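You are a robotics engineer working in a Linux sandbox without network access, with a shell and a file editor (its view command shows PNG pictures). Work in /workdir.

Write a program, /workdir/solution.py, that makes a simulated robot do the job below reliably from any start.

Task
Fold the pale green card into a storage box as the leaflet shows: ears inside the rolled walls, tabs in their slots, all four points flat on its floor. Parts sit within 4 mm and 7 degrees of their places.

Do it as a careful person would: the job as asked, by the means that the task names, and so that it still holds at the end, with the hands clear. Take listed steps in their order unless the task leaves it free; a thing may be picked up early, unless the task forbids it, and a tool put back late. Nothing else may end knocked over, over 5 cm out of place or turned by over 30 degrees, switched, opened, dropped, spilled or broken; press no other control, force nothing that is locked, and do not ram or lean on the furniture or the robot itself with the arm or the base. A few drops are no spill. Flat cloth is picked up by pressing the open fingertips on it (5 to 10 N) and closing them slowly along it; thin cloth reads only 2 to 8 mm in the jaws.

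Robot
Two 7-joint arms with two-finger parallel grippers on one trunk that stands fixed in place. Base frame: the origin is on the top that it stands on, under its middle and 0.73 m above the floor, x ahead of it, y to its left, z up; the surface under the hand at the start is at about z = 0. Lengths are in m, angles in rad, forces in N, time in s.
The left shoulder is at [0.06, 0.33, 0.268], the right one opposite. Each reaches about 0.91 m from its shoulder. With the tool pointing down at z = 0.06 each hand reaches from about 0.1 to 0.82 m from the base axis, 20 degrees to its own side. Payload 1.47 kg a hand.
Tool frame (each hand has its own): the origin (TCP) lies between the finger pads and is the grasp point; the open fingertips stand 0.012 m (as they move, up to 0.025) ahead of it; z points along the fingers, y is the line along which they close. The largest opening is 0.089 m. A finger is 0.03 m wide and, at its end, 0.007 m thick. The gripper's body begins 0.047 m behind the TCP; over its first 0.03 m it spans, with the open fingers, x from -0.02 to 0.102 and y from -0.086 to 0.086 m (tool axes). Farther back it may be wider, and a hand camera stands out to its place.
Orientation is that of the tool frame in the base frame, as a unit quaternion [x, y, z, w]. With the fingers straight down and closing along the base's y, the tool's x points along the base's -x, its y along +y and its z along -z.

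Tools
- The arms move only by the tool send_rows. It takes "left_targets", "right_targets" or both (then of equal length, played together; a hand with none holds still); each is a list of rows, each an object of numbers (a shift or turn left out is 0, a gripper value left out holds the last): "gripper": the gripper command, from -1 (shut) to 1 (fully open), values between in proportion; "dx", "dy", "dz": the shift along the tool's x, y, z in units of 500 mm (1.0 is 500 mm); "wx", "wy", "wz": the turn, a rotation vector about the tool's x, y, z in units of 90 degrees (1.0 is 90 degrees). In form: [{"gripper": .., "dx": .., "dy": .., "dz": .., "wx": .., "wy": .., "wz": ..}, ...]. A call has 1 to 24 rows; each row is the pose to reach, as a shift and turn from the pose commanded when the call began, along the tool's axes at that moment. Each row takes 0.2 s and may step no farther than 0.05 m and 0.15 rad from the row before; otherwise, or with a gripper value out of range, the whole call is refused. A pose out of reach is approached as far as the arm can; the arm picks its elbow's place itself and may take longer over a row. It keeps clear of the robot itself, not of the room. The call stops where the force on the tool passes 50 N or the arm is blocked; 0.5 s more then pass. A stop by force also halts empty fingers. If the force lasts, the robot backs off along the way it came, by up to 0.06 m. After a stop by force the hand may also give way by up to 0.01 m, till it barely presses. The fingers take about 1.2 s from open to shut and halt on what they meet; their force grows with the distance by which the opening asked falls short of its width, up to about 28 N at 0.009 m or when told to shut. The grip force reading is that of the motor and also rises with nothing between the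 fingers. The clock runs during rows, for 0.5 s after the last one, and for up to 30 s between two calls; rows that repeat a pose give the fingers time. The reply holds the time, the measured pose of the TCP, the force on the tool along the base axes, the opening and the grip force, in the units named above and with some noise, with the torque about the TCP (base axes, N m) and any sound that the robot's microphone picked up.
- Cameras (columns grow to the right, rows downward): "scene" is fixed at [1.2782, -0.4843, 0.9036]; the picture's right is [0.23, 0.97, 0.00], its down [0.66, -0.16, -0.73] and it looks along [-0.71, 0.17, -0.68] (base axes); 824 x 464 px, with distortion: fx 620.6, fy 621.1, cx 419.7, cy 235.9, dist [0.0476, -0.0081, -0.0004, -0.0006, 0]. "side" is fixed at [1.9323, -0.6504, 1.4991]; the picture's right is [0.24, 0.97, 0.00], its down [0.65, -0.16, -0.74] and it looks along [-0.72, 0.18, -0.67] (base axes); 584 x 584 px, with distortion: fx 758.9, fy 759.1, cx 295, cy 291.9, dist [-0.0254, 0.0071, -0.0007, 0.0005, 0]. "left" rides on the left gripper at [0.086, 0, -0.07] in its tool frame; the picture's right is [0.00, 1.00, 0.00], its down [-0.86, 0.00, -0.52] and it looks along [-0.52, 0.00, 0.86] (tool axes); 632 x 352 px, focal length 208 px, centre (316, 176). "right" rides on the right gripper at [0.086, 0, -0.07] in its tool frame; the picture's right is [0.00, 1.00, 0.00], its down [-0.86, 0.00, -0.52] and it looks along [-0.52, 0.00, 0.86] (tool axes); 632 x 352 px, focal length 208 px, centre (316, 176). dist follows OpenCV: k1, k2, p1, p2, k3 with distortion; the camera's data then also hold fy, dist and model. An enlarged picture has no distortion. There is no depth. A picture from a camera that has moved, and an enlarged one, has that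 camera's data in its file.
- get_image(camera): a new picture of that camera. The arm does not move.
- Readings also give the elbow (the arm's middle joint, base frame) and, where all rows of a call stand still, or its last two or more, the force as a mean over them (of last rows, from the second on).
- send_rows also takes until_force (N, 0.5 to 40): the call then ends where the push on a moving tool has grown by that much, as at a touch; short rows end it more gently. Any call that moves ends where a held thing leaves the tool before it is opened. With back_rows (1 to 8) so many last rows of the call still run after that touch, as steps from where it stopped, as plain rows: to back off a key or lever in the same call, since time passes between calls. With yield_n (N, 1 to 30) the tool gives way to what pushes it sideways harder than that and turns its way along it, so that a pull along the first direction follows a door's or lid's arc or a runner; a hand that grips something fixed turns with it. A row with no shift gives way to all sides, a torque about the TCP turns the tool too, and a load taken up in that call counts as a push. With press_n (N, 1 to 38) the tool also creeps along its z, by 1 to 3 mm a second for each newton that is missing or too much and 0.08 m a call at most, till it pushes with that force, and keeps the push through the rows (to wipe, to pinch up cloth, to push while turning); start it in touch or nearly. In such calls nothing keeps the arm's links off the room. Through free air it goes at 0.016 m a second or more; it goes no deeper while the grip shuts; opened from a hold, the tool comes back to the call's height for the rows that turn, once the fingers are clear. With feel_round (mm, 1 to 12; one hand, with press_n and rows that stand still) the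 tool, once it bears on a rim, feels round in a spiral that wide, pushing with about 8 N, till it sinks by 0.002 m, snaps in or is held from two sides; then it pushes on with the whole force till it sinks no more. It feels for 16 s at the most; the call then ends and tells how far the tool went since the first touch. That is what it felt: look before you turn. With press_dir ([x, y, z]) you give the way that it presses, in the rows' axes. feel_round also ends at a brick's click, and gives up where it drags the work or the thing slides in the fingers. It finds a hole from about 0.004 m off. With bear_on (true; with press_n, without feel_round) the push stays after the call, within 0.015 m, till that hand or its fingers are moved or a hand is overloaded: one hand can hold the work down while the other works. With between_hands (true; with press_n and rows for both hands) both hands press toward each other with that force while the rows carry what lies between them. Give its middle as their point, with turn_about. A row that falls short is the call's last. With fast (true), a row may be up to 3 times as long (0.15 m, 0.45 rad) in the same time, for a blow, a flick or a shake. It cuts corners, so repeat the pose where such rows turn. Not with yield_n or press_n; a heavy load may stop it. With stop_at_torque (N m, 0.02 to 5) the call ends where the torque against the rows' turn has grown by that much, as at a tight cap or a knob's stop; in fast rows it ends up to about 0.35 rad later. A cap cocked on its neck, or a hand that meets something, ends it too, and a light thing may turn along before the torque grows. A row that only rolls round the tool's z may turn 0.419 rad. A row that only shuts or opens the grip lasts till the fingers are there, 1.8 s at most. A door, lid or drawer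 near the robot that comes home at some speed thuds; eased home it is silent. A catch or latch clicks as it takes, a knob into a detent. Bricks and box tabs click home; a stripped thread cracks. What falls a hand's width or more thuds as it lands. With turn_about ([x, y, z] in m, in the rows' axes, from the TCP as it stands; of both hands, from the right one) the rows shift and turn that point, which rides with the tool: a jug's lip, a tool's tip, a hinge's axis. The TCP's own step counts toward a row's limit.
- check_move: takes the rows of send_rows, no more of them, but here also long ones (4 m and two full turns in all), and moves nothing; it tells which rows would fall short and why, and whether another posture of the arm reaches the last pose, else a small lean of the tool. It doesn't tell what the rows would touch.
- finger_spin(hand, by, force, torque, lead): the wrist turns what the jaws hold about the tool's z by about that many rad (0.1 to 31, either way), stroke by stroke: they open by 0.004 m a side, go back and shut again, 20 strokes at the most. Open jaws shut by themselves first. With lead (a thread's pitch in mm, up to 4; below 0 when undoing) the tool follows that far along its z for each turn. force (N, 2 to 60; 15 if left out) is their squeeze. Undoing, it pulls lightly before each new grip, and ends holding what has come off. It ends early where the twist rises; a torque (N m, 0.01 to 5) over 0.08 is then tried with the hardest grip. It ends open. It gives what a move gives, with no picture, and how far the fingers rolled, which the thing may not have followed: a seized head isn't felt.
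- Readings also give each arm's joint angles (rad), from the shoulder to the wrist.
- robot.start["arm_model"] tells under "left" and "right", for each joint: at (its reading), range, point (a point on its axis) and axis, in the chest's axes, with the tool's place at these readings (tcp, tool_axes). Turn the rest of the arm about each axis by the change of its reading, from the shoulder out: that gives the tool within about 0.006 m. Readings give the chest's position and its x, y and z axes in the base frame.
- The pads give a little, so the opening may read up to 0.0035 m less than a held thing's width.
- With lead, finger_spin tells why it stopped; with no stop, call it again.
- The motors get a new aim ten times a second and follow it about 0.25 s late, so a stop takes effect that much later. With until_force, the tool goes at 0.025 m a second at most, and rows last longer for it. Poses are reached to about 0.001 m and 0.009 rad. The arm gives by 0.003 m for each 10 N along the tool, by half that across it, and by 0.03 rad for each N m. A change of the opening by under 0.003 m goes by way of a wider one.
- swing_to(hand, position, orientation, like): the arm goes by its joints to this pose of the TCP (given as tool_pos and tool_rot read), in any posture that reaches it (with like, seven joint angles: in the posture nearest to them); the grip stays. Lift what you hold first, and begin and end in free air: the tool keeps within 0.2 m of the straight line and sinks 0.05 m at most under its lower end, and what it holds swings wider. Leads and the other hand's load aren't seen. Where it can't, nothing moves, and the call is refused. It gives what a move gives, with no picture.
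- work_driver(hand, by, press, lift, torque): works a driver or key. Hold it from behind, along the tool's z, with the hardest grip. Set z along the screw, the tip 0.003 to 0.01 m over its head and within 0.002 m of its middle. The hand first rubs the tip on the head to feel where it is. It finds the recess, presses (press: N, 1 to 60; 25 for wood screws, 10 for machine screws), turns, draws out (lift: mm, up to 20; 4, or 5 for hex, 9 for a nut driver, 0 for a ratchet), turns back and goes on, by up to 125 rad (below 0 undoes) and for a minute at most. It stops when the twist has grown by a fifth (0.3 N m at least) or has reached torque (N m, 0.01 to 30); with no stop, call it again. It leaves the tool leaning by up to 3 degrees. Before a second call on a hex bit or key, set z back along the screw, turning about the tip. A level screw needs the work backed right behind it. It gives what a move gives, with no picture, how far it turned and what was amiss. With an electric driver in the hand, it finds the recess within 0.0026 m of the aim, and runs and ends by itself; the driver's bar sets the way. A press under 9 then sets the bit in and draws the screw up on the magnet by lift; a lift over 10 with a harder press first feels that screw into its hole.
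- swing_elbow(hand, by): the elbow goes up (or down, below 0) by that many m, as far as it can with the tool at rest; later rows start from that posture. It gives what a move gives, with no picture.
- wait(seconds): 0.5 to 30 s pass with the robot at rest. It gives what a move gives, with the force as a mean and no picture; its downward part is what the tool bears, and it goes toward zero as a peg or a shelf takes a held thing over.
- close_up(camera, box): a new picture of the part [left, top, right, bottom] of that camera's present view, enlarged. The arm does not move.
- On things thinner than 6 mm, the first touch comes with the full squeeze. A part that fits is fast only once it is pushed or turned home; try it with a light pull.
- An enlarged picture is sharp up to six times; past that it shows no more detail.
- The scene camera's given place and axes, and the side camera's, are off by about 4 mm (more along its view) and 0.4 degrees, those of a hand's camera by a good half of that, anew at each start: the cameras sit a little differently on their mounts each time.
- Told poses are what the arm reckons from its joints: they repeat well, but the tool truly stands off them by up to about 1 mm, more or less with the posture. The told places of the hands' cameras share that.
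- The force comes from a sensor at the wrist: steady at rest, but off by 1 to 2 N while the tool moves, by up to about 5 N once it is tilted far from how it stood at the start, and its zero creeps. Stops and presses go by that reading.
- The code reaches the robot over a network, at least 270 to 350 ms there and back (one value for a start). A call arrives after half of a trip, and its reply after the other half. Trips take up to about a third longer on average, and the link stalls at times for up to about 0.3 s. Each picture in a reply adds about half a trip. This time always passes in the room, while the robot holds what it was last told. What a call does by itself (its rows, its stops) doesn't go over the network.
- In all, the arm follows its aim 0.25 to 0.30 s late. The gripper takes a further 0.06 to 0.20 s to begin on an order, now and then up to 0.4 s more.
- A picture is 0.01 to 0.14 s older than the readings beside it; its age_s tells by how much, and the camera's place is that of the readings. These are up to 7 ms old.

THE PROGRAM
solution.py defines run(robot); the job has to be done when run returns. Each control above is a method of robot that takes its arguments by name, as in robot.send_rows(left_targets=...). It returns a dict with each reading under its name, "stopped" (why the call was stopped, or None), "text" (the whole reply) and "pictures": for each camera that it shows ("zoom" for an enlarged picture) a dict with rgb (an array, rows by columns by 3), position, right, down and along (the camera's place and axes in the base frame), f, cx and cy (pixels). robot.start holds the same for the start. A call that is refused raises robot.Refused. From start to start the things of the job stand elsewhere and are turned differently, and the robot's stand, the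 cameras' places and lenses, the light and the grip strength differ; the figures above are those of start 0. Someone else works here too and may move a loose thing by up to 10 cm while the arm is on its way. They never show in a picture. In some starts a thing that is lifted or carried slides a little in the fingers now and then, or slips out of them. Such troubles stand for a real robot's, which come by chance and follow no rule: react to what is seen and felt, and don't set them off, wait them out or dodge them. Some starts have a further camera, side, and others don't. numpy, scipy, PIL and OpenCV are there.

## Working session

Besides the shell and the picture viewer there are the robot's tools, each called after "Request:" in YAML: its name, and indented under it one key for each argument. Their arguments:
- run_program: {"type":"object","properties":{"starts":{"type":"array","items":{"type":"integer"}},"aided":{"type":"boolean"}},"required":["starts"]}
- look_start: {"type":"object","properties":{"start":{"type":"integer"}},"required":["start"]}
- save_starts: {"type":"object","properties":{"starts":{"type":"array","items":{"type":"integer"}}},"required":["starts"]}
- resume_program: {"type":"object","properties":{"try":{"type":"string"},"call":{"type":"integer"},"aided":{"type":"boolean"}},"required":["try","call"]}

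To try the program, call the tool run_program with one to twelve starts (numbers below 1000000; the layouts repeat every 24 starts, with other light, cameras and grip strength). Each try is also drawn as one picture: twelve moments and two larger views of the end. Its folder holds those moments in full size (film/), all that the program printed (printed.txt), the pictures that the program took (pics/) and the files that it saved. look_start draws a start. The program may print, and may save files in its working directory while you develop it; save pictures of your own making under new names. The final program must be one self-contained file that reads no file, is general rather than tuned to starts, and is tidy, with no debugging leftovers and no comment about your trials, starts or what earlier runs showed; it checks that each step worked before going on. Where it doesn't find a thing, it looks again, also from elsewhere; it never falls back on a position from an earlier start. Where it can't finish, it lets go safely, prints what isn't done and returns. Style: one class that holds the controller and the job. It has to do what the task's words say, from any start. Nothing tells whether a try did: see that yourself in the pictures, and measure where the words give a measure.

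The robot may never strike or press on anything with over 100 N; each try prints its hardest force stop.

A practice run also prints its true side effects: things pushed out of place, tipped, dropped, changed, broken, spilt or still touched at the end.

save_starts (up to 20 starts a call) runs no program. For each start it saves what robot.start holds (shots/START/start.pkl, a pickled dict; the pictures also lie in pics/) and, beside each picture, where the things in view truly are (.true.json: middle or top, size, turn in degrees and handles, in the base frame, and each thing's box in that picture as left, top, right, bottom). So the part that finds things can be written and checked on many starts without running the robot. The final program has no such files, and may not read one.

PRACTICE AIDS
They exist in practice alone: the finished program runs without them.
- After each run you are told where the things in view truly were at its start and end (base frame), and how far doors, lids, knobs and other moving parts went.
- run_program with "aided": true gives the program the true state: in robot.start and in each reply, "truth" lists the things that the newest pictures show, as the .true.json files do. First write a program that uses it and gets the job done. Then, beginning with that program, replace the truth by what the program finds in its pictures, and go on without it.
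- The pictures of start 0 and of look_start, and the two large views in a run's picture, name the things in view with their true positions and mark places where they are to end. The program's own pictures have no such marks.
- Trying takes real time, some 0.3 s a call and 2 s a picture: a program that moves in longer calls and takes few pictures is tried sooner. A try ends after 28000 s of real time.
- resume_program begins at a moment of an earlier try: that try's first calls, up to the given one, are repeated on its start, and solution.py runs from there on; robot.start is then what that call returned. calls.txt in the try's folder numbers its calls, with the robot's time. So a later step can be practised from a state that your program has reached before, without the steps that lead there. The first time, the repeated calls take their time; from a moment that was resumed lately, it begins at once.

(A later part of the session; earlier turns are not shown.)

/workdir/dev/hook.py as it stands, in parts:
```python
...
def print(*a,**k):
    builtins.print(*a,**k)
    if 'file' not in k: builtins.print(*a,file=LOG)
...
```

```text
truly, at the end (base frame, m): pale green storage box middle [0.364, 0.442, 0.01], turned -3.0 degrees; pale green storage box left rim middle [0.31, 0.445, 0.06], turned to 89.9 degrees (shut 90.0, open 0.0); pale green storage box front rim middle [0.361, 0.389, 0.06], turned to 93.0 degrees (shut 90.0, open 0.0); pale green storage box back rim middle [0.366, 0.495, 0.06], turned to 93.5 degrees (shut 90.0, open 0.0); pale green storage box right rim middle [0.417, 0.44, 0.06], turned to 91.3 degrees (shut 90.0, open 0.0); pale green storage box left inner wall middle [0.313, 0.445, 0.036], turned to 89.3 degrees (shut 90.0, open 0.0); pale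 green storage box front inner wall middle [0.361, 0.392, 0.036], turned to 86.1 degrees (shut 90.0, open 0.0); pale green storage box right inner wall middle [0.414, 0.44, 0.036], turned to 87.9 degrees (shut 90.0, open 0.0); pale green storage box back inner wall middle [0.366, 0.492, 0.036], turned to 85.6 degrees (shut 90.0, open 0.0); pale green storage box front wall middle [0.361, 0.387, 0.035], turned to 89.4 degrees (shut 90.0, open 0.0); pale green storage box left wall middle [0.308, 0.445, 0.035], turned to 89.0 degrees (shut 90.0, open 0.0); pale green storage box back wall middle [0.366, 0.497, 0.035], turned to 89.4 degrees (shut 90.0, open 0.0); pale green storage box right wall middle [0.419, 0.44, 0.035], turned to 89.0 degrees (shut 90.0, open 0.0); pale green storage box left far ear middle [0.325, 0.391, 0.035], turned to 89.4 degrees (shut 90.0, open 0.0); pale green storage box right near ear middle [0.397, 0.388, 0.035], turned to 89.4 degrees (shut 90.0, open 0.0); pale green storage box left near ear middle [0.33, 0.497, 0.035], turned to 89.4 degrees (shut 90.0, open 0.0)
truly, parts that move: pale green storage box back wall turns from 90 (shut) to 0 (open) degrees: -0 at the start, -0.3 to 90.1 on the way, 89.4 at the end; pale green storage box left wall turns from 90 (shut) to 0 (open) degrees: -0 at the start, -0.3 to 92.3 on the way, 89 at the end; pale green storage box left near ear turns from 90 (shut) to 0 (open) degrees: -0 at the start, -0 to 143.7 on the way, 89.4 at the end; pale green storage box back rim turns from 90 (shut) to 0 (open) degrees: -0 at the start, -0.1 to 95.1 on the way, 93.5 at the end; pale green storage box right wall turns from 90 (shut) to 0 (open) degrees: -0 at the start, -0.3 to 92.2 on the way, 89 at the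 end; pale green storage box left rim turns from 90 (shut) to 0 (open) degrees: -0 at the start, -0.1 to 95.6 on the way, 89.9 at the end; pale green storage box front wall turns from 90 (shut) to 0 (open) degrees: -0 at the start, -0.3 to 90.5 on the way, 89.4 at the end; pale green storage box right far ear turns from 90 (shut) to 0 (open) degrees: -0 at the start, -0 to 147.2 on the way, 89.4 at the end
The box is folded: all four walls stand and their tabs have clicked home.

start 150: the program ran to its end; ended at 1000 s after 447 calls; force stops 0; side effects: none; picture: runs/066_start150/film.png
truly, at the start (base frame, m): pale green storage box middle [0.514, -0.326, 0.01], turned -177.0 degrees; storage box leaflet middle [0.348, -0.511, 0.142], turned 138.0 degrees; pale green storage box right far ear middle [0.438, -0.402, 0.01], turned to -0.0 degrees (shut 90.0, open 0.0); pale green storage box front point middle [0.504, -0.152, 0.01], turned to -0.0 degrees (shut -90.0, open 0.0); pale green storage box back point middle [0.524, -0.499, 0.01], turned to -0.0 degrees (shut -90.0, open 0.0); pale green storage box back inner wall middle [0.521, -0.459, 0.01], turned to -0.0 degrees (shut 90.0, open 0.0); pale green storage box back rim middle [0.52, -0.433, 0.01], turned to -0.0 degrees (shut 90.0, open 0.0); storage box board middle [0.459, -0.387, 0.005], turned 138.0 degrees; pale green storage box back wall middle [0.518, -0.406, 0.01], turned to -0.0 degrees (shut 90.0, open 0.0); pale green storage box front inner wall middle [0.506, -0.192, 0.01], turned to -0.0 degrees (shut 90.0, open 0.0); pale green storage box right rim middle [0.406, -0.332, 0.01], turned to -0.0 degrees (shut 90.0, open 0.0); pale green storage box right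 inner wall middle [0.38, -0.333, 0.01], turned to -0.0 degrees (shut 90.0, open 0.0); pale green storage box right wall middle [0.434, -0.33, 0.01], turned to -0.0 degrees (shut 90.0, open 0.0); pale green storage box right point middle [0.34, -0.336, 0.01], turned to -0.0 degrees (shut -90.0, open 0.0); pale green storage box front rim middle [0.507, -0.218, 0.01], turned to -0.0 degrees (shut 90.0, open 0.0); pale green storage box left near ear middle [0.597, -0.393, 0.01], turned to -0.0 degrees (shut 90.0, open 0.0)
truly, at the end (base frame, m): pale green storage box middle [0.439, -0.236, 0.01], turned -88.0 degrees; pale green storage box right rim middle [0.441, -0.289, 0.06], turned to 90.1 degrees (shut 90.0, open 0.0); pale green storage box front rim middle [0.386, -0.238, 0.06], turned to 92.6 degrees (shut 90.0, open 0.0); pale green storage box back rim middle [0.492, -0.234, 0.06], turned to 93.5 degrees (shut 90.0, open 0.0); pale green storage box left rim middle [0.437, -0.182, 0.06], turned to 92.3 degrees (shut 90.0, open 0.0); pale green storage box right inner wall middle [0.441, -0.286, 0.036], turned to 89.0 degrees (shut 90.0, open 0.0); pale green storage box front inner wall middle [0.389, -0.238, 0.036], turned to 86.6 degrees (shut 90.0, open 0.0); pale green storage box left inner wall middle [0.437, -0.185, 0.036], turned to 86.9 degrees (shut 90.0, open 0.0); pale green storage box back inner wall middle [0.489, -0.234, 0.036], turned to 85.7 degrees (shut 90.0, open 0.0); pale green storage box front wall middle [0.384, -0.238, 0.035], turned to 89.4 degrees (shut 90.0, open 0.0); pale green storage box right wall middle [0.442, -0.291, 0.035], turned to 89.0 degrees (shut 90.0, open 0.0); pale green storage box back wall middle [0.495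, -0.233, 0.035], turned to 89.4 degrees (shut 90.0, open 0.0); pale green storage box left wall middle [0.437, -0.18, 0.035], turned to 89.0 degrees (shut 90.0, open 0.0); pale green storage box right near ear middle [0.388, -0.274, 0.035], turned to 89.4 degrees (shut 90.0, open 0.0); pale green storage box left far ear middle [0.385, -0.202, 0.035], turned to 89.4 degrees (shut 90.0, open 0.0); pale green storage box right far ear middle [0.494, -0.27, 0.035], turned to 89.4 degrees (shut 90.0, open 0.0)
truly, parts that move: pale green storage box right far ear turns from 90 (shut) to 0 (open) degrees: -0 at the start, -0 to 145.5 on the way, 89.4 at the end; pale green storage box front point turns from -90 (shut) to 0 (open) degrees: -0 at the start, -124.1 to 90.2 on the way, -88.2 at the end; pale green storage box back point turns from -90 (shut) to 0 (open) degrees: -0 at the start, -122.9 to 89.8 on the way, -88.3 at the end; pale green storage box back inner wall turns from 90 (shut) to 0 (open) degrees: -0 at the start, -0.1 to 116.1 on the way, 85.7 at the end; pale green storage box back rim turns from 90 (shut) to 0 (open) degrees: -0 at the start, -0.1 to 94.7 on the way, 93.5 at the end; pale green storage box back wall turns from 90 (shut) to 0 (open) degrees: -0 at the start, -0.3 to 90.4 on the way, 89.4 at the end; pale green storage box front inner wall turns from 90 (shut) to 0 (open) degrees: -0 at the start, -0.1 to 115.1 on the way, 86.6 at the end; pale green storage box right rim turns from 90 (shut) to 0 (open) degrees: -0 at the start, -0.1 to 95.5 on the way, 90.1 at the end
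The box is folded: all four walls stand and their tabs have clicked home.

start 153: the program ran to its end; ended at 1010 s after 455 calls; force stops 0; side effects: none; picture: runs/066_start153/film.png
truly, at the start (base frame, m): pale green storage box middle [0.417, 0.476, 0.01], turned -87.0 degrees; pale green storage box back wall middle [0.497, 0.48, 0.01], turned to -0.0 degrees (shut 90.0, open 0.0); pale green storage box left wall middle [0.413, 0.556, 0.01], turned to -0.0 degrees (shut 90.0, open 0.0); pale green storage box right wall middle [0.421, 0.396, 0.01], turned to -0.0 degrees (shut 90.0, open 0.0); pale green storage box front wall middle [0.337, 0.471, 0.01], turned to -0.0 degrees (shut 90.0, open 0.0); storage box board middle [0.478, 0.42, 0.005], turned -132.0 degrees; pale green storage box left near ear middle [0.485, 0.558, 0.01], turned to -0.0 degrees (shut 90.0, open 0.0); pale green storage box back rim middle [0.525, 0.481, 0.01], turned to -0.0 degrees (shut 90.0, open 0.0); pale green storage box left rim middle [0.412, 0.583, 0.01], turned to -0.0 degrees (shut 90.0, open 0.0); pale green storage box right far ear middle [0.493, 0.4, 0.01], turned to -0.0 degrees (shut 90.0, open 0.0); pale green storage box left far ear middle [0.341, 0.551, 0.01], turned to -0.0 degrees (shut 90.0, open 0.0); pale green storage box right rim middle [0.423, 0.368, 0.01], turned to -0.0 degrees (shut 90.0, open 0.0); pale green storage box front rim middle [0.31, 0.47, 0.01], turned to -0.0 degrees (shut 90.0, open 0.0); pale green storage box right near ear middle [0.349, 0.393, 0.01], turned to -0.0 degrees (shut 90.0, open 0.0); pale green storage box back inner wall middle [0.551, 0.482, 0.01], turned to -0.0 degrees (shut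 90.0, open 0.0); pale green storage box left inner wall middle [0.41, 0.609, 0.01], turned to -0.0 degrees (shut 90.0, open 0.0)
truly, at the end (base frame, m): pale green storage box middle [0.387, 0.463, 0.01], turned 3.0 degrees; pale green storage box left rim middle [0.334, 0.46, 0.06], turned to 88.3 degrees (shut 90.0, open 0.0); pale green storage box back rim middle [0.385, 0.516, 0.06], turned to 92.2 degrees (shut 90.0, open 0.0); pale green storage box front rim middle [0.39, 0.41, 0.06], turned to 91.8 degrees (shut 90.0, open 0.0); pale green storage box right rim middle [0.44, 0.465, 0.06], turned to 90.2 degrees (shut 90.0, open 0.0); pale green storage box left inner wall middle [0.337, 0.46, 0.036], turned to 90.9 degrees (shut 90.0, open 0.0); pale green storage box back inner wall middle [0.385, 0.513, 0.036], turned to 87.0 degrees (shut 90.0, open 0.0); pale green storage box right inner wall middle [0.437, 0.465, 0.036], turned to 89.0 degrees (shut 90.0, open 0.0); pale green storage box front inner wall middle [0.39, 0.413, 0.036], turned to 87.3 degrees (shut 90.0, open 0.0); pale green storage box back wall middle [0.384, 0.518, 0.035], turned to 89.4 degrees (shut 90.0, open 0.0); pale green storage box left wall middle [0.332, 0.46, 0.035], turned to 88.7 degrees (shut 90.0, open 0.0); pale green storage box front wall middle [0.39, 0.407, 0.035], turned to 89.4 degrees (shut 90.0, open 0.0); pale green storage box right wall middle [0.443, 0.466, 0.035], turned to 89.3 degrees (shut 90.0, open 0.0); pale green storage box left near ear middle [0.348, 0.514, 0.035], turned to 89.4 degrees (shut 90.0, open 0.0); pale green storage box left far ear middle [0.354, 0.408, 0.035], turned to 89.4 degrees (shut 90.0, open 0.0); pale green storage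 box right far ear middle [0.42, 0.517, 0.035], turned to 89.4 degrees (shut 90.0, open 0.0)
truly, parts that move: pale green storage box back wall turns from 90 (shut) to 0 (open) degrees: -0 at the start, -0.3 to 90.5 on the way, 89.4 at the end; pale green storage box left wall turns from 90 (shut) to 0 (open) degrees: -0 at the start, -0.3 to 92.3 on the way, 88.7 at the end; pale green storage box right wall turns from 90 (shut) to 0 (open) degrees: -0 at the start, -0.3 to 92.2 on the way, 89.3 at the end; pale green storage box front wall turns from 90 (shut) to 0 (open) degrees: -0 at the start, -0.3 to 90.5 on the way, 89.4 at the end; pale green storage box left near ear turns from 90 (shut) to 0 (open) degrees: -0 at the start, -0 to 142.4 on the way, 89.4 at the end; pale green storage box back rim turns from 90 (shut) to 0 (open) degrees: -0 at the start, -0.1 to 94.5 on the way, 92.2 at the end; pale green storage box left rim turns from 90 (shut) to 0 (open) degrees: -0 at the start, -0.1 to 95.8 on the way, 88.3 at the end; pale green storage box right far ear turns from 90 (shut) to 0 (open) degrees: -0 at the start, -0.1 to 146.7 on the way, 89.4 at the end
Trouble: a wall does not stand with its tab in the slot
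The box is folded: all four walls stand and their tabs have clicked home.

start 157: the program ran to its end; ended at 927 s after 410 calls; force stops 0; side effects: none; picture: runs/066_start157/film.png
truly, at the start (base frame, m): pale green storage box middle [0.401, 0.444, 0.01], turned -93.0 degrees; pale green storage box left wall middle [0.405, 0.524, 0.01], turned to -0.0 degrees (shut 90.0, open 0.0); pale green storage box left rim middle [0.406, 0.551, 0.01], turned to -0.0 degrees (shut 90.0, open 0.0); pale green storage box left near ear middle [0.476, 0.519, 0.01], turned to -0.0 degrees (shut 90.0, open 0.0); pale green storage box back wall middle [0.481, 0.44, 0.01], turned to -0.0 degrees (shut 90.0, open 0.0); pale green storage box left far ear middle [0.333, 0.527, 0.01], turned to -0.0 degrees (shut 90.0, open 0.0); pale green storage box left inner wall middle [0.407, 0.577, 0.01], turned to -0.0 degrees (shut 90.0, open 0.0); pale green storage box front wall middle [0.321, 0.448, 0.01], turned to -0.0 degrees (shut 90.0, open 0.0); pale green storage box back rim middle [0.508, 0.438, 0.01], turned to -0.0 degrees (shut 90.0, open 0.0); pale green storage box front rim middle [0.293, 0.449, 0.01], turned to -0.0 degrees (shut 90.0, open 0.0); pale green storage box right wall middle [0.397, 0.364, 0.01], turned to -0.0 degrees (shut 90.0, open 0.0); pale green storage box left point middle [0.409, 0.617, 0.01], turned to -0.0 degrees (shut -90.0, open 0.0); storage box board middle [0.456, 0.383, 0.005], turned -138.0 degrees; pale green storage box back inner wall middle [0.534, 0.437, 0.01], turned to -0.0 degrees (shut 90.0, open 0.0); pale green storage box right far ear middle [0.469, 0.361, 0.01], turned to -0.0 degrees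 (shut 90.0, open 0.0); pale green storage box right near ear middle [0.325, 0.368, 0.01], turned to -0.0 degrees (shut 90.0, open 0.0)
truly, at the end (base frame, m): pale green storage box middle [0.364, 0.433, 0.01], turned -3.0 degrees; pale green storage box left rim middle [0.31, 0.436, 0.06], turned to 89.0 degrees (shut 90.0, open 0.0); pale green storage box front rim middle [0.361, 0.38, 0.06], turned to 92.4 degrees (shut 90.0, open 0.0); pale green storage box back rim middle [0.367, 0.486, 0.06], turned to 92.9 degrees (shut 90.0, open 0.0); pale green storage box right rim middle [0.417, 0.43, 0.06], turned to 90.7 degrees (shut 90.0, open 0.0); pale green storage box left inner wall middle [0.314, 0.436, 0.036], turned to 90.2 degrees (shut 90.0, open 0.0); pale green storage box front inner wall middle [0.361, 0.383, 0.036], turned to 86.8 degrees (shut 90.0, open 0.0); pale green storage box back inner wall middle [0.367, 0.483, 0.036], turned to 86.3 degrees (shut 90.0, open 0.0); pale green storage box right inner wall middle [0.414, 0.43, 0.036], turned to 88.4 degrees (shut 90.0, open 0.0); pale green storage box left wall middle [0.308, 0.436, 0.035], turned to 88.8 degrees (shut 90.0, open 0.0); pale green storage box front wall middle [0.361, 0.378, 0.035], turned to 89.4 degrees (shut 90.0, open 0.0); pale green storage box back wall middle [0.367, 0.488, 0.035], turned to 89.4 degrees (shut 90.0, open 0.0); pale green storage box right wall middle [0.419, 0.43, 0.035], turned to 88.8 degrees (shut 90.0, open 0.0); pale green storage box left far ear middle [0.325, 0.382, 0.035], turned to 89.4 degrees (shut 90.0, open 0.0); pale green storage box left near ear middle [0.331, 0.488, 0.035], turned to 89.4 degrees (shut 90.0, open 0.0); pale green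 storage box right near ear middle [0.397, 0.379, 0.035], turned to 89.4 degrees (shut 90.0, open 0.0)
truly, parts that move: pale green storage box left wall turns from 90 (shut) to 0 (open) degrees: -0 at the start, -0.3 to 92.3 on the way, 88.8 at the end; pale green storage box left rim turns from 90 (shut) to 0 (open) degrees: -0 at the start, -0.1 to 95.6 on the way, 89 at the end; pale green storage box left near ear turns from 90 (shut) to 0 (open) degrees: -0 at the start, -0 to 146.7 on the way, 89.4 at the end; pale green storage box back wall turns from 90 (shut) to 0 (open) degrees: -0 at the start, -0.3 to 90.5 on the way, 89.4 at the end; pale green storage box left far ear turns from 90 (shut) to 0 (open) degrees: -0 at the start, -0 to 146.5 on the way, 89.4 at the end; pale green storage box left inner wall turns from 90 (shut) to 0 (open) degrees: -0 at the start, -0 to 103 on the way, 90.2 at the end; pale green storage box front wall turns from 90 (shut) to 0 (open) degrees: -0 at the start, -0.3 to 90.5 on the way, 89.4 at the end; pale green storage box back rim turns from 90 (shut) to 0 (open) degrees: -0 at the start, -0.1 to 95.7 on the way, 92.9 at the end
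The box is folded: all four walls stand and their tabs have clicked home.

start 160: the program ran to its end; ended at 1003 s after 425 calls; force stops 0; side effects: none; picture: runs/066_start160/film.png
truly, at the start (base frame, m): pale green storage box middle [0.326, 0.427, 0.01], turned 4.0 degrees; storage box leaflet middle [0.583, 0.272, 0.142], turned -133.0 degrees; pale green storage box back rim middle [0.318, 0.534, 0.01], turned to -0.0 degrees (shut 90.0, open 0.0); pale green storage box back wall middle [0.32, 0.507, 0.01], turned to -0.0 degrees (shut 90.0, open 0.0); pale green storage box back inner wall middle [0.316, 0.56, 0.01], turned to -0.0 degrees (shut 90.0, open 0.0); pale green storage box right far ear middle [0.4, 0.504, 0.01], turned to -0.0 degrees (shut 90.0, open 0.0); pale green storage box back point middle [0.313, 0.6, 0.01], turned to -0.0 degrees (shut -90.0, open 0.0); pale green storage box right wall middle [0.406, 0.433, 0.01], turned to -0.0 degrees (shut 90.0, open 0.0); pale green storage box left near ear middle [0.241, 0.493, 0.01], turned to -0.0 degrees (shut 90.0, open 0.0); pale green storage box right rim middle [0.433, 0.435, 0.01], turned to -0.0 degrees (shut 90.0, open 0.0); pale green storage box right inner wall middle [0.459, 0.437, 0.01], turned to -0.0 degrees (shut 90.0, open 0.0); pale green storage box left wall middle [0.246, 0.421, 0.01], turned to -0.0 degrees (shut 90.0, open 0.0); pale green storage box left rim middle [0.219, 0.419, 0.01], turned to -0.0 degrees (shut 90.0, open 0.0); pale green storage box right point middle [0.499, 0.44, 0.01], turned to -0.0 degrees (shut -90.0, open 0.0); pale green storage box right near ear middle [0.41, 0.361, 0.01], turned to -0.0 degrees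 (shut 90.0, open 0.0); pale green storage box front wall middle [0.332, 0.347, 0.01], turned to -0.0 degrees (shut 90.0, open 0.0)
truly, at the end (base frame, m): pale green storage box middle [0.364, 0.423, 0.01], turned -177.0 degrees; pale green storage box right rim middle [0.311, 0.42, 0.06], turned to 89.1 degrees (shut 90.0, open 0.0); pale green storage box front rim middle [0.361, 0.476, 0.06], turned to 93.3 degrees (shut 90.0, open 0.0); pale green storage box back rim middle [0.367, 0.37, 0.06], turned to 93.3 degrees (shut 90.0, open 0.0); pale green storage box left rim middle [0.417, 0.426, 0.06], turned to 92.3 degrees (shut 90.0, open 0.0); pale green storage box right inner wall middle [0.314, 0.42, 0.036], turned to 90.1 degrees (shut 90.0, open 0.0); pale green storage box front inner wall middle [0.361, 0.473, 0.036], turned to 85.9 degrees (shut 90.0, open 0.0); pale green storage box left inner wall middle [0.414, 0.425, 0.036], turned to 86.9 degrees (shut 90.0, open 0.0); pale green storage box back inner wall middle [0.367, 0.373, 0.036], turned to 85.8 degrees (shut 90.0, open 0.0); pale green storage box right wall middle [0.308, 0.42, 0.035], turned to 88.9 degrees (shut 90.0, open 0.0); pale green storage box front wall middle [0.361, 0.478, 0.035], turned to 89.4 degrees (shut 90.0, open 0.0); pale green storage box back wall middle [0.367, 0.368, 0.035], turned to 89.4 degrees (shut 90.0, open 0.0); pale green storage box left wall middle [0.419, 0.426, 0.035], turned to 88.9 degrees (shut 90.0, open 0.0); pale green storage box right near ear middle [0.325, 0.474, 0.035], turned to 89.4 degrees (shut 90.0, open 0.0); pale green storage box right far ear middle [0.331, 0.368, 0.035], turned to 89.4 degrees (shut 90.0, open 0.0); pale green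 storage box left far ear middle [0.397, 0.477, 0.035], turned to 89.4 degrees (shut 90.0, open 0.0)
truly, parts that move: pale green storage box back rim turns from 90 (shut) to 0 (open) degrees: -0 at the start, -0.2 to 94.8 on the way, 93.3 at the end; pale green storage box back wall turns from 90 (shut) to 0 (open) degrees: -0 at the start, -0.3 to 90.5 on the way, 89.4 at the end; pale green storage box back inner wall turns from 90 (shut) to 0 (open) degrees: -0 at the start, -0 to 113.9 on the way, 85.8 at the end; pale green storage box right far ear turns from 90 (shut) to 0 (open) degrees: -0 at the start, -0 to 147.7 on the way, 89.4 at the end; pale green storage box back point turns from -90 (shut) to 0 (open) degrees: -0 at the start, -122.9 to 89.9 on the way, -88.3 at the end; pale green storage box right wall turns from 90 (shut) to 0 (open) degrees: -0 at the start, -0.5 to 92.3 on the way, 88.9 at the end; pale green storage box left near ear turns from 90 (shut) to 0 (open) degrees: -0 at the start, -0 to 141.4 on the way, 89.4 at the end; pale green storage box right rim turns from 90 (shut) to 0 (open) degrees: -0 at the start, -0.1 to 95.7 on the way, 89.1 at the end
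The box is folded: all four walls stand and their tabs have clicked home.

start 161: the program ran to its end; ended at 1232 s after 589 calls; force stops 0; side effects: none; picture: runs/066_start161/film.png
truly, at the start (base frame, m): pale green storage box middle [0.567, -0.343, 0.01], turned 179.0 degrees; storage box leaflet middle [0.389, -0.516, 0.142], turned 134.0 degrees; pale green storage box front point middle [0.57, -0.169, 0.01], turned to -0.0 degrees (shut -90.0, open 0.0); pale green storage box right far ear middle [0.487, -0.414, 0.01], turned to -0.0 degrees (shut 90.0, open 0.0); pale green storage box right point middle [0.394, -0.34, 0.01], turned to -0.0 degrees (shut -90.0, open 0.0); storage box board middle [0.508, -0.401, 0.005], turned 134.0 degrees; pale green storage box front inner wall middle [0.57, -0.209, 0.01], turned to -0.0 degrees (shut 90.0, open 0.0); pale green storage box back point middle [0.565, -0.517, 0.01], turned to -0.0 degrees (shut -90.0, open 0.0); pale green storage box right inner wall middle [0.434, -0.341, 0.01], turned to -0.0 degrees (shut 90.0, open 0.0); pale green storage box back inner wall middle [0.565, -0.477, 0.01], turned to -0.0 degrees (shut 90.0, open 0.0); pale green storage box right rim middle [0.46, -0.341, 0.01], turned to -0.0 degrees (shut 90.0, open 0.0); pale green storage box back rim middle [0.566, -0.451, 0.01], turned to -0.0 degrees (shut 90.0, open 0.0); pale green storage box right wall middle [0.487, -0.342, 0.01], turned to -0.0 degrees (shut 90.0, open 0.0); pale green storage box back wall middle [0.566, -0.423, 0.01], turned to -0.0 degrees (shut 90.0, open 0.0); pale green storage box front rim middle [0.569, -0.236, 0.01], turned to -0.0 degrees (shut 90.0, open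 0.0); pale green storage box right near ear middle [0.489, -0.27, 0.01], turned to -0.0 degrees (shut 90.0, open 0.0)
truly, at the end (base frame, m): pale green storage box middle [0.497, -0.246, 0.01], turned -92.0 degrees; pale green storage box front rim middle [0.444, -0.244, 0.06], turned to 92.9 degrees (shut 90.0, open 0.0); pale green storage box right rim middle [0.495, -0.299, 0.06], turned to 92.9 degrees (shut 90.0, open 0.0); pale green storage box left rim middle [0.499, -0.193, 0.06], turned to 94.1 degrees (shut 90.0, open 0.0); pale green storage box back rim middle [0.55, -0.248, 0.06], turned to 94.6 degrees (shut 90.0, open 0.0); pale green storage box front inner wall middle [0.447, -0.244, 0.036], turned to 86.2 degrees (shut 90.0, open 0.0); pale green storage box right inner wall middle [0.495, -0.296, 0.036], turned to 86.2 degrees (shut 90.0, open 0.0); pale green storage box left inner wall middle [0.498, -0.196, 0.036], turned to 85.1 degrees (shut 90.0, open 0.0); pale green storage box back inner wall middle [0.547, -0.248, 0.036], turned to 84.6 degrees (shut 90.0, open 0.0); pale green storage box front wall middle [0.442, -0.244, 0.035], turned to 89.4 degrees (shut 90.0, open 0.0); pale green storage box right wall middle [0.495, -0.301, 0.035], turned to 89.9 degrees (shut 90.0, open 0.0); pale green storage box left wall middle [0.499, -0.191, 0.035], turned to 89.1 degrees (shut 90.0, open 0.0); pale green storage box back wall middle [0.552, -0.248, 0.035], turned to 89.4 degrees (shut 90.0, open 0.0); pale green storage box right near ear middle [0.443, -0.28, 0.034], turned to 89.4 degrees (shut 90.0, open 0.0); pale green storage box left far ear middle [0.445, -0.208, 0.035], turned to 89.4 degrees (shut 90.0, open 0.0); pale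 green storage box right far ear middle [0.549, -0.283, 0.034], turned to 89.4 degrees (shut 90.0, open 0.0)
truly, parts that move: pale green storage box front point turns from -90 (shut) to 0 (open) degrees: -0 at the start, -122.4 to 89.9 on the way, -88.2 at the end; pale green storage box right far ear turns from 90 (shut) to 0 (open) degrees: -0 at the start, -0 to 148.6 on the way, 89.4 at the end; pale green storage box right point turns from -90 (shut) to 0 (open) degrees: -0 at the start, -124 to 90.4 on the way, -88.8 at the end; pale green storage box front inner wall turns from 90 (shut) to 0 (open) degrees: -0 at the start, -0 to 105.7 on the way, 86.2 at the end; pale green storage box back point turns from -90 (shut) to 0 (open) degrees: -0 at the start, -123.2 to 90.2 on the way, -88.4 at the end; pale green storage box right inner wall turns from 90 (shut) to 0 (open) degrees: -0 at the start, -0 to 104.7 on the way, 86.2 at the end; pale green storage box back inner wall turns from 90 (shut) to 0 (open) degrees: -0 at the start, -0.1 to 115.1 on the way, 84.6 at the end; pale green storage box right rim turns from 90 (shut) to 0 (open) degrees: -0 at the start, -0.1 to 96.4 on the way, 92.9 at the end
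Trouble: an ear did not give way
Trouble: the left arm fell short of its aim (out of reach)
Trouble: a wall does not stand with its tab in the slot
Trouble: a wall does not stand with its tab in the slot
The box is folded: all four walls stand and their tabs have clicked home.

start 165: the program ran to its end; ended at 1004 s after 461 calls; force stops 0; side effects: none; picture: runs/066_start165/film.png
truly, at the start (base frame, m): pale green storage box middle [0.532, -0.355, 0.01], turned 177.0 degrees; storage box leaflet middle [0.346, -0.52, 0.142], turned 132.0 degrees; pale green storage box right point middle [0.358, -0.345, 0.01], turned to -0.0 degrees (shut -90.0, open 0.0); pale green storage box right inner wall middle [0.398, -0.347, 0.01], turned to -0.0 degrees (shut 90.0, open 0.0); pale green storage box right rim middle [0.425, -0.349, 0.01], turned to -0.0 degrees (shut 90.0, open 0.0); pale green storage box right far ear middle [0.449, -0.422, 0.01], turned to -0.0 degrees (shut 90.0, open 0.0); pale green storage box right wall middle [0.452, -0.35, 0.01], turned to -0.0 degrees (shut 90.0, open 0.0); storage box board middle [0.47, -0.41, 0.005], turned 132.0 degrees; pale green storage box right near ear middle [0.457, -0.278, 0.01], turned to -0.0 degrees (shut 90.0, open 0.0); pale green storage box front point middle [0.542, -0.181, 0.01], turned to -0.0 degrees (shut -90.0, open 0.0); pale green storage box back wall middle [0.527, -0.435, 0.01], turned to -0.0 degrees (shut 90.0, open 0.0); pale green storage box back rim middle [0.526, -0.462, 0.01], turned to -0.0 degrees (shut 90.0, open 0.0); pale green storage box back inner wall middle [0.524, -0.488, 0.01], turned to -0.0 degrees (shut 90.0, open 0.0); pale green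 storage box back point middle [0.522, -0.528, 0.01], turned to -0.0 degrees (shut -90.0, open 0.0); pale green storage box front inner wall middle [0.539, -0.221, 0.01], turned to -0.0 degrees (shut 90.0, open 0.0); pale green storage box front rim middle [0.538, -0.247, 0.01], turned to -0.0 degrees (shut 90.0, open 0.0)
truly, at the end (base frame, m): pale green storage box middle [0.469, -0.26, 0.01], turned -94.0 degrees; pale green storage box left rim middle [0.472, -0.206, 0.06], turned to 92.0 degrees (shut 90.0, open 0.0); pale green storage box front rim middle [0.416, -0.256, 0.06], turned to 92.6 degrees (shut 90.0, open 0.0); pale green storage box back rim middle [0.521, -0.263, 0.06], turned to 93.6 degrees (shut 90.0, open 0.0); pale green storage box right rim middle [0.465, -0.313, 0.06], turned to 93.0 degrees (shut 90.0, open 0.0); pale green storage box left inner wall middle [0.472, -0.209, 0.036], turned to 87.2 degrees (shut 90.0, open 0.0); pale green storage box front inner wall middle [0.418, -0.256, 0.036], turned to 86.6 degrees (shut 90.0, open 0.0); pale green storage box right inner wall middle [0.465, -0.31, 0.036], turned to 86.1 degrees (shut 90.0, open 0.0); pale green storage box back inner wall middle [0.519, -0.263, 0.036], turned to 85.6 degrees (shut 90.0, open 0.0); pale green storage box front wall middle [0.413, -0.256, 0.035], turned to 89.4 degrees (shut 90.0, open 0.0); pale green storage box left wall middle [0.472, -0.204, 0.035], turned to 89.0 degrees (shut 90.0, open 0.0); pale green storage box back wall middle [0.524, -0.263, 0.035], turned to 89.4 degrees (shut 90.0, open 0.0); pale green storage box right wall middle [0.465, -0.315, 0.035], turned to 89.0 degrees (shut 90.0, open 0.0); pale green storage box left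 far ear middle [0.418, -0.22, 0.035], turned to 89.4 degrees (shut 90.0, open 0.0); pale green storage box left near ear middle [0.523, -0.227, 0.035], turned to 89.4 degrees (shut 90.0, open 0.0); pale green storage box right near ear middle [0.414, -0.292, 0.035], turned to 89.4 degrees (shut 90.0, open 0.0)
truly, parts that move: pale green storage box right point turns from -90 (shut) to 0 (open) degrees: -0 at the start, -123.5 to 90.2 on the way, -87.8 at the end; pale green storage box right inner wall turns from 90 (shut) to 0 (open) degrees: -0 at the start, -0 to 104.1 on the way, 86.1 at the end; pale green storage box right rim turns from 90 (shut) to 0 (open) degrees: -0 at the start, -0.1 to 96.2 on the way, 93 at the end; pale green storage box right far ear turns from 90 (shut) to 0 (open) degrees: -0 at the start, -0 to 145.8 on the way, 89.4 at the end; pale green storage box right wall turns from 90 (shut) to 0 (open) degrees: -0 at the start, -0.3 to 92.2 on the way, 89 at the end; pale green storage box right near ear turns from 90 (shut) to 0 (open) degrees: -0 at the start, -0 to 144.9 on the way, 89.4 at the end; pale green storage box front point turns from -90 (shut) to 0 (open) degrees: -0 at the start, -122.8 to 89.8 on the way, -88.2 at the end; pale green storage box back wall turns from 90 (shut) to 0 (open) degrees: -0 at the start, -0.3 to 90.2 on the way, 89.4 at the end
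Trouble: the left arm fell short of its aim (out of reach)
The box is folded: all four walls stand and their tabs have clicked home.

start 166: the program ran to its end; ended at 986 s after 435 calls; force stops 0; side effects: none; picture: runs/066_start166/film.png
truly, at the start (base frame, m): pale green storage box middle [0.555, -0.271, 0.01], turned -3.0 degrees; storage box leaflet middle [0.372, -0.496, 0.142], turned 135.0 degrees; pale green storage box back point middle [0.563, -0.098, 0.01], turned to -0.0 degrees (shut -90.0, open 0.0); pale green storage box back inner wall middle [0.561, -0.137, 0.01], turned to -0.0 degrees (shut 90.0, open 0.0); pale green storage box back rim middle [0.56, -0.164, 0.01], turned to -0.0 degrees (shut 90.0, open 0.0); pale green storage box left near ear middle [0.479, -0.196, 0.01], turned to -0.0 degrees (shut 90.0, open 0.0); pale green storage box back wall middle [0.559, -0.191, 0.01], turned to -0.0 degrees (shut 90.0, open 0.0); storage box board middle [0.49, -0.379, 0.005], turned 135.0 degrees; pale green storage box left far ear middle [0.473, -0.34, 0.01], turned to -0.0 degrees (shut 90.0, open 0.0); pale green storage box front point middle [0.548, -0.445, 0.01], turned to -0.0 degrees (shut -90.0, open 0.0); pale green storage box front inner wall middle [0.549, -0.405, 0.01], turned to -0.0 degrees (shut 90.0, open 0.0); pale green storage box left rim middle [0.448, -0.266, 0.01], turned to -0.0 degrees (shut 90.0, open 0.0); pale green storage box left wall middle [0.475, -0.268, 0.01], turned to -0.0 degrees (shut 90.0, open 0.0); pale green storage box left inner wall middle [0.422, -0.265, 0.01], turned to 0.0 degrees (shut 90.0, open 0.0); pale green storage box right far ear middle [0.638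, -0.203, 0.01], turned to -0.0 degrees (shut 90.0, open 0.0); pale green storage box front rim middle [0.55, -0.379, 0.01], turned to -0.0 degrees (shut 90.0, open 0.0)
truly, at the end (base frame, m): pale green storage box middle [0.48, -0.226, 0.01], turned 88.0 degrees; pale green storage box back rim middle [0.427, -0.224, 0.06], turned to 91.9 degrees (shut 90.0, open 0.0); pale green storage box left rim middle [0.478, -0.279, 0.06], turned to 92.7 degrees (shut 90.0, open 0.0); pale green storage box front rim middle [0.533, -0.228, 0.06], turned to 93.1 degrees (shut 90.0, open 0.0); pale green storage box right rim middle [0.482, -0.172, 0.06], turned to 92.7 degrees (shut 90.0, open 0.0); pale green storage box left inner wall middle [0.478, -0.276, 0.036], turned to 86.4 degrees (shut 90.0, open 0.0); pale green storage box back inner wall middle [0.43, -0.224, 0.036], turned to 87.3 degrees (shut 90.0, open 0.0); pale green storage box right inner wall middle [0.482, -0.176, 0.036], turned to 86.4 degrees (shut 90.0, open 0.0); pale green storage box front inner wall middle [0.53, -0.228, 0.036], turned to 86.0 degrees (shut 90.0, open 0.0); pale green storage box back wall middle [0.425, -0.224, 0.035], turned to 89.4 degrees (shut 90.0, open 0.0); pale green storage box left wall middle [0.478, -0.281, 0.035], turned to 88.9 degrees (shut 90.0, open 0.0); pale green storage box front wall middle [0.535, -0.228, 0.035], turned to 89.4 degrees (shut 90.0, open 0.0); pale green storage box right wall middle [0.482, -0.17, 0.035], turned to 88.9 degrees (shut 90.0, open 0.0); pale green storage box left near ear middle [0.426, -0.26, 0.035], turned to 89.4 degrees (shut 90.0, open 0.0); pale green storage box right far ear middle [0.428, -0.188, 0.035], turned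 to 89.4 degrees (shut 90.0, open 0.0); pale green storage box left far ear middle [0.531, -0.264, 0.035], turned to 89.4 degrees (shut 90.0, open 0.0)
truly, parts that move: pale green storage box back point turns from -90 (shut) to 0 (open) degrees: -0 at the start, -123.1 to 89.8 on the way, -88.1 at the end; pale green storage box back inner wall turns from 90 (shut) to 0 (open) degrees: -0 at the start, -0.1 to 113.5 on the way, 87.3 at the end; pale green storage box back rim turns from 90 (shut) to 0 (open) degrees: -0 at the start, -0.2 to 94.8 on the way, 91.9 at the end; pale green storage box left near ear turns from 90 (shut) to 0 (open) degrees: -0 at the start, -0 to 145.4 on the way, 89.4 at the end; pale green storage box back wall turns from 90 (shut) to 0 (open) degrees: -0 at the start, -0.3 to 90.7 on the way, 89.4 at the end; pale green storage box left far ear turns from 90 (shut) to 0 (open) degrees: -0 at the start, -0 to 143.9 on the way, 89.4 at the end; pale green storage box front point turns from -90 (shut) to 0 (open) degrees: -0 at the start, -122.5 to 89.9 on the way, -88.2 at the end; pale green storage box front inner wall turns from 90 (shut) to 0 (open) degrees: -0 at the start, -0.1 to 116.2 on the way, 86 at the end
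The box is folded: all four walls stand and their tabs have clicked home.

start 167: the program ran to its end; ended at 935 s after 410 calls; force stops 0; side effects: none; picture: runs/066_start167/film.png
truly, at the start (base frame, m): pale green storage box middle [0.38, 0.469, 0.01], turned -91.0 degrees; pale green storage box left wall middle [0.381, 0.549, 0.01], turned to -0.0 degrees (shut 90.0, open 0.0); pale green storage box left far ear middle [0.309, 0.55, 0.01], turned to -0.0 degrees (shut 90.0, open 0.0); pale green storage box left rim middle [0.381, 0.577, 0.01], turned to -0.0 degrees (shut 90.0, open 0.0); pale green storage box left inner wall middle [0.381, 0.603, 0.01], turned to -0.0 degrees (shut 90.0, open 0.0); pale green storage box front wall middle [0.299, 0.47, 0.01], turned to -0.0 degrees (shut 90.0, open 0.0); pale green storage box left near ear middle [0.453, 0.548, 0.01], turned to -0.0 degrees (shut 90.0, open 0.0); pale green storage box front rim middle [0.272, 0.471, 0.01], turned to -0.0 degrees (shut 90.0, open 0.0); pale green storage box left point middle [0.382, 0.643, 0.01], turned to -0.0 degrees (shut -90.0, open 0.0); pale green storage box back wall middle [0.46, 0.468, 0.01], turned to -0.0 degrees (shut 90.0, open 0.0); pale green storage box front inner wall middle [0.246, 0.471, 0.01], turned to -0.0 degrees (shut 90.0, open 0.0); pale green storage box right wall middle [0.379, 0.389, 0.01], turned to -0.0 degrees (shut 90.0, open 0.0); pale green storage box back rim middle [0.487, 0.468, 0.01], turned to -0.0 degrees (shut 90.0, open 0.0); pale green storage box right near ear middle [0.307, 0.391, 0.01], turned to -0.0 degrees (shut 90.0, open 0.0); pale green storage box front point middle [0.206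, 0.472, 0.01], turned to -0.0 degrees (shut -90.0, open 0.0); storage box board middle [0.437, 0.41, 0.005], turned -136.0 degrees
truly, at the end (base frame, m): pale green storage box middle [0.349, 0.458, 0.01], turned -1.0 degrees; pale green storage box left rim middle [0.296, 0.459, 0.06], turned to 90.6 degrees (shut 90.0, open 0.0); pale green storage box front rim middle [0.348, 0.405, 0.06], turned to 93.3 degrees (shut 90.0, open 0.0); pale green storage box back rim middle [0.35, 0.511, 0.06], turned to 93.6 degrees (shut 90.0, open 0.0); pale green storage box right rim middle [0.403, 0.457, 0.06], turned to 91.1 degrees (shut 90.0, open 0.0); pale green storage box left inner wall middle [0.299, 0.458, 0.036], turned to 88.6 degrees (shut 90.0, open 0.0); pale green storage box front inner wall middle [0.349, 0.408, 0.036], turned to 85.9 degrees (shut 90.0, open 0.0); pale green storage box right inner wall middle [0.4, 0.457, 0.036], turned to 88.0 degrees (shut 90.0, open 0.0); pale green storage box back inner wall middle [0.35, 0.508, 0.036], turned to 85.5 degrees (shut 90.0, open 0.0); pale green storage box left wall middle [0.294, 0.459, 0.035], turned to 89.0 degrees (shut 90.0, open 0.0); pale green storage box front wall middle [0.348, 0.402, 0.035], turned to 89.4 degrees (shut 90.0, open 0.0); pale green storage box back wall middle [0.35, 0.513, 0.035], turned to 89.4 degrees (shut 90.0, open 0.0); pale green storage box right wall middle [0.405, 0.457, 0.035], turned to 89.0 degrees (shut 90.0, open 0.0); pale green storage box left far ear middle [0.312, 0.405, 0.035], turned to 89.4 degrees (shut 90.0, open 0.0); pale green storage box left near ear middle [0.314, 0.511, 0.035], turned to 89.4 degrees (shut 90.0, open 0.0); pale green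 storage box right near ear middle [0.385, 0.404, 0.035], turned to 89.4 degrees (shut 90.0, open 0.0)
truly, parts that move: pale green storage box left wall turns from 90 (shut) to 0 (open) degrees: -0 at the start, -0.3 to 92.2 on the way, 89 at the end; pale green storage box left far ear turns from 90 (shut) to 0 (open) degrees: -0 at the start, -0 to 145.3 on the way, 89.4 at the end; pale green storage box left rim turns from 90 (shut) to 0 (open) degrees: -0 at the start, -0.1 to 95.6 on the way, 90.6 at the end; pale green storage box left inner wall turns from 90 (shut) to 0 (open) degrees: -0 at the start, -0 to 106.2 on the way, 88.6 at the end; pale green storage box front wall turns from 90 (shut) to 0 (open) degrees: -0 at the start, -0.3 to 90.5 on the way, 89.4 at the end; pale green storage box left near ear turns from 90 (shut) to 0 (open) degrees: -0 at the start, -0 to 144.4 on the way, 89.4 at the end; pale green storage box front rim turns from 90 (shut) to 0 (open) degrees: -0 at the start, -0.1 to 94.8 on the way, 93.3 at the end; pale green storage box left point turns from -90 (shut) to 0 (open) degrees: -0 at the start, -123.1 to 90.2 on the way, -87.6 at the end
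The box is folded: all four walls stand and their tabs have clicked home.

start 176: the program ran to its end; ended at 1021 s after 460 calls; force stops 0; side effects: none; picture: runs/066_start176/film.png
truly, at the start (base frame, m): pale green storage box middle [0.525, -0.328, 0.01], turned -178.0 degrees; storage box leaflet middle [0.356, -0.511, 0.142], turned 137.0 degrees; pale green storage box right far ear middle [0.448, -0.403, 0.01], turned to -0.0 degrees (shut 90.0, open 0.0); pale green storage box front point middle [0.518, -0.155, 0.01], turned to -0.0 degrees (shut -90.0, open 0.0); pale green storage box back point middle [0.532, -0.502, 0.01], turned to -0.0 degrees (shut -90.0, open 0.0); pale green storage box back inner wall middle [0.53, -0.462, 0.01], turned to -0.0 degrees (shut 90.0, open 0.0); storage box board middle [0.469, -0.389, 0.005], turned 137.0 degrees; pale green storage box back rim middle [0.529, -0.436, 0.01], turned to -0.0 degrees (shut 90.0, open 0.0); pale green storage box front inner wall middle [0.52, -0.195, 0.01], turned to -0.0 degrees (shut 90.0, open 0.0); pale green storage box back wall middle [0.528, -0.409, 0.01], turned to -0.0 degrees (shut 90.0, open 0.0); pale green storage box right inner wall middle [0.391, -0.334, 0.01], turned to -0.0 degrees (shut 90.0, open 0.0); pale green storage box right point middle [0.351, -0.335, 0.01], turned to -0.0 degrees (shut -90.0, open 0.0); pale green storage box right rim middle [0.418, -0.333, 0.01], turned to -0.0 degrees (shut 90.0, open 0.0); pale green storage box right wall middle [0.445, -0.332, 0.01], turned to -0.0 degrees (shut 90.0, open 0.0); pale green storage box front rim middle [0.521, -0.221, 0.01], turned to -0.0 degrees (shut 90.0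, open 0.0); pale green storage box right near ear middle [0.443, -0.26, 0.01], turned to -0.0 degrees (shut 90.0, open 0.0)
truly, at the end (base frame, m): pale green storage box middle [0.447, -0.237, 0.01], turned -88.0 degrees; pale green storage box right rim middle [0.449, -0.29, 0.06], turned to 91.6 degrees (shut 90.0, open 0.0); pale green storage box front rim middle [0.394, -0.239, 0.06], turned to 92.0 degrees (shut 90.0, open 0.0); pale green storage box back rim middle [0.5, -0.235, 0.06], turned to 93.5 degrees (shut 90.0, open 0.0); pale green storage box left rim middle [0.445, -0.184, 0.06], turned to 92.2 degrees (shut 90.0, open 0.0); pale green storage box right inner wall middle [0.449, -0.287, 0.036], turned to 87.6 degrees (shut 90.0, open 0.0); pale green storage box front inner wall middle [0.397, -0.239, 0.036], turned to 87.1 degrees (shut 90.0, open 0.0); pale green storage box left inner wall middle [0.445, -0.187, 0.036], turned to 86.9 degrees (shut 90.0, open 0.0); pale green storage box back inner wall middle [0.497, -0.235, 0.036], turned to 85.7 degrees (shut 90.0, open 0.0); pale green storage box right wall middle [0.449, -0.293, 0.035], turned to 89.1 degrees (shut 90.0, open 0.0); pale green storage box front wall middle [0.392, -0.239, 0.035], turned to 89.4 degrees (shut 90.0, open 0.0); pale green storage box back wall middle [0.503, -0.235, 0.035], turned to 89.4 degrees (shut 90.0, open 0.0); pale green storage box left wall middle [0.445, -0.182, 0.035], turned to 88.9 degrees (shut 90.0, open 0.0); pale green storage box right near ear middle [0.396, -0.275, 0.035], turned to 89.4 degrees (shut 90.0, open 0.0); pale green storage box right far ear middle [0.501, -0.271, 0.035], turned to 89.4 degrees (shut 90.0, open 0.0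); pale green storage box left far ear middle [0.393, -0.203, 0.035], turned to 89.4 degrees (shut 90.0, open 0.0)
truly, parts that move: pale green storage box right far ear turns from 90 (shut) to 0 (open) degrees: -0 at the start, -0 to 153.6 on the way, 89.4 at the end; pale green storage box front point turns from -90 (shut) to 0 (open) degrees: -0 at the start, -123.5 to 89.9 on the way, -88.2 at the end; pale green storage box back point turns from -90 (shut) to 0 (open) degrees: -0 at the start, -123.7 to 89.4 on the way, -88.3 at the end; pale green storage box back inner wall turns from 90 (shut) to 0 (open) degrees: -0 at the start, -0.1 to 127.6 on the way, 85.7 at the end; pale green storage box back rim turns from 90 (shut) to 0 (open) degrees: -0 at the start, -0.2 to 94.6 on the way, 93.5 at the end; pale green storage box front inner wall turns from 90 (shut) to 0 (open) degrees: -0 at the start, -0 to 114.3 on the way, 87.1 at the end; pale green storage box back wall turns from 90 (shut) to 0 (open) degrees: -0 at the start, -0.3 to 90.5 on the way, 89.4 at the end; pale green storage box right inner wall turns from 90 (shut) to 0 (open) degrees: -0 at the start, -0 to 104.8 on the way, 87.6 at the end
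The box is folded: all four walls stand and their tabs have clicked home.
```

```bash
cd /workdir && cmp solution.py bak/solution_066.py && echo identical && wc -l solution.py && python3 -c "import ast;ast.parse(open('solution.py').read());print('parses')" && ls -d runs/066* && grep -n -i -E "open\(|pickle|imread|imwrite|truth|np\.load|np\.save" solution.py; sed -n 1,40p solution.py
```

```text
identical
967 solution.py
parses
runs/066_start144
runs/066_start145
runs/066_start148
runs/066_start150
runs/066_start153
runs/066_start157
runs/066_start160
runs/066_start161
runs/066_start165
runs/066_start166
runs/066_start167
runs/066_start176
"""Fold the pale green card into a storage box.

The arm nearer the card does the folding, always at the same spot of the board, while the
other arm holds the card down. Each flap is creased, raised, rolled in and pressed till its
tab clicks; then the box is turned to bring the next flap to that spot. The eared flaps come
first. Card springs back, so every crease is bent well past the angle that it has to keep.

Lengths are in mm and angles in degrees. A flap's frame has its origin on the board under the
middle of the floor, x along the flap and z up. The board's frame has y toward the leaflet.
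"""
import re

import cv2
import numpy as np
from scipy.optimize import least_squares
from scipy.spatial.transform import Rotation

UP = np.array([0.0, 0.0, 1.0])
HANDS = ('left', 'right')
ATTEMPTS, MISHAPS = 4, 10

# The card. Two of its four flaps have ears; a flap is a wall, a rim, an inner wall and a point.
EARED, PLAIN = (0, 2), (1, 3)
FLOOR = 55.0
EARED_FLAP = ((50, 52.5, 52.5), (5, 50.5, 50.5), (47, 50.5, 47), (45, 47, 2))  # length, half widths
PLAIN_FLAP = ((50, 56, 56), (5, 47.7, 47.7), (47, 47.7, 47), (45, 47, 2))
EAR_OUTLINE = ((2, 0), (48, 0), (48, 20), (38, 40), (2, 40))
EAR_CREASE, EAR_LENGTH = 52.5, 40.0
WALL_CREASE, RIM_CREASE, INNER_CREASE, POINT_CREASE, TIP = 55.0, 105.0, 110.0, 157.0, 202.0
WALL_MIDDLE, WALL_TOP = 52.5, 52.0

# Angles of a flap's wall, rim, inner wall and point.
FLAT, ROLLED = (0, 0, 0, 0), (88, 90, 90, -88)
CREASED, LEANING, UNLATCHED = (48, 30, 42, -54), (58, 118, 62, -58), (89, 72, 102, -80)
HALF_CREASED = [(wall, bend / 3, 2 * bend / 3, point - bend) for wall in (1, 22)
                for bend in (3, 18, 36, 54, 72, 90) for point in (25, 50, 75, 100)]

# The board, and the line across it where the leaflet stands.
BOARD_TOP, BOARD_HALF_WIDTH, BOARD_FRONT, LEAFLET_FOOT = 9.0, 240.0, -267.5, 70.0
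```

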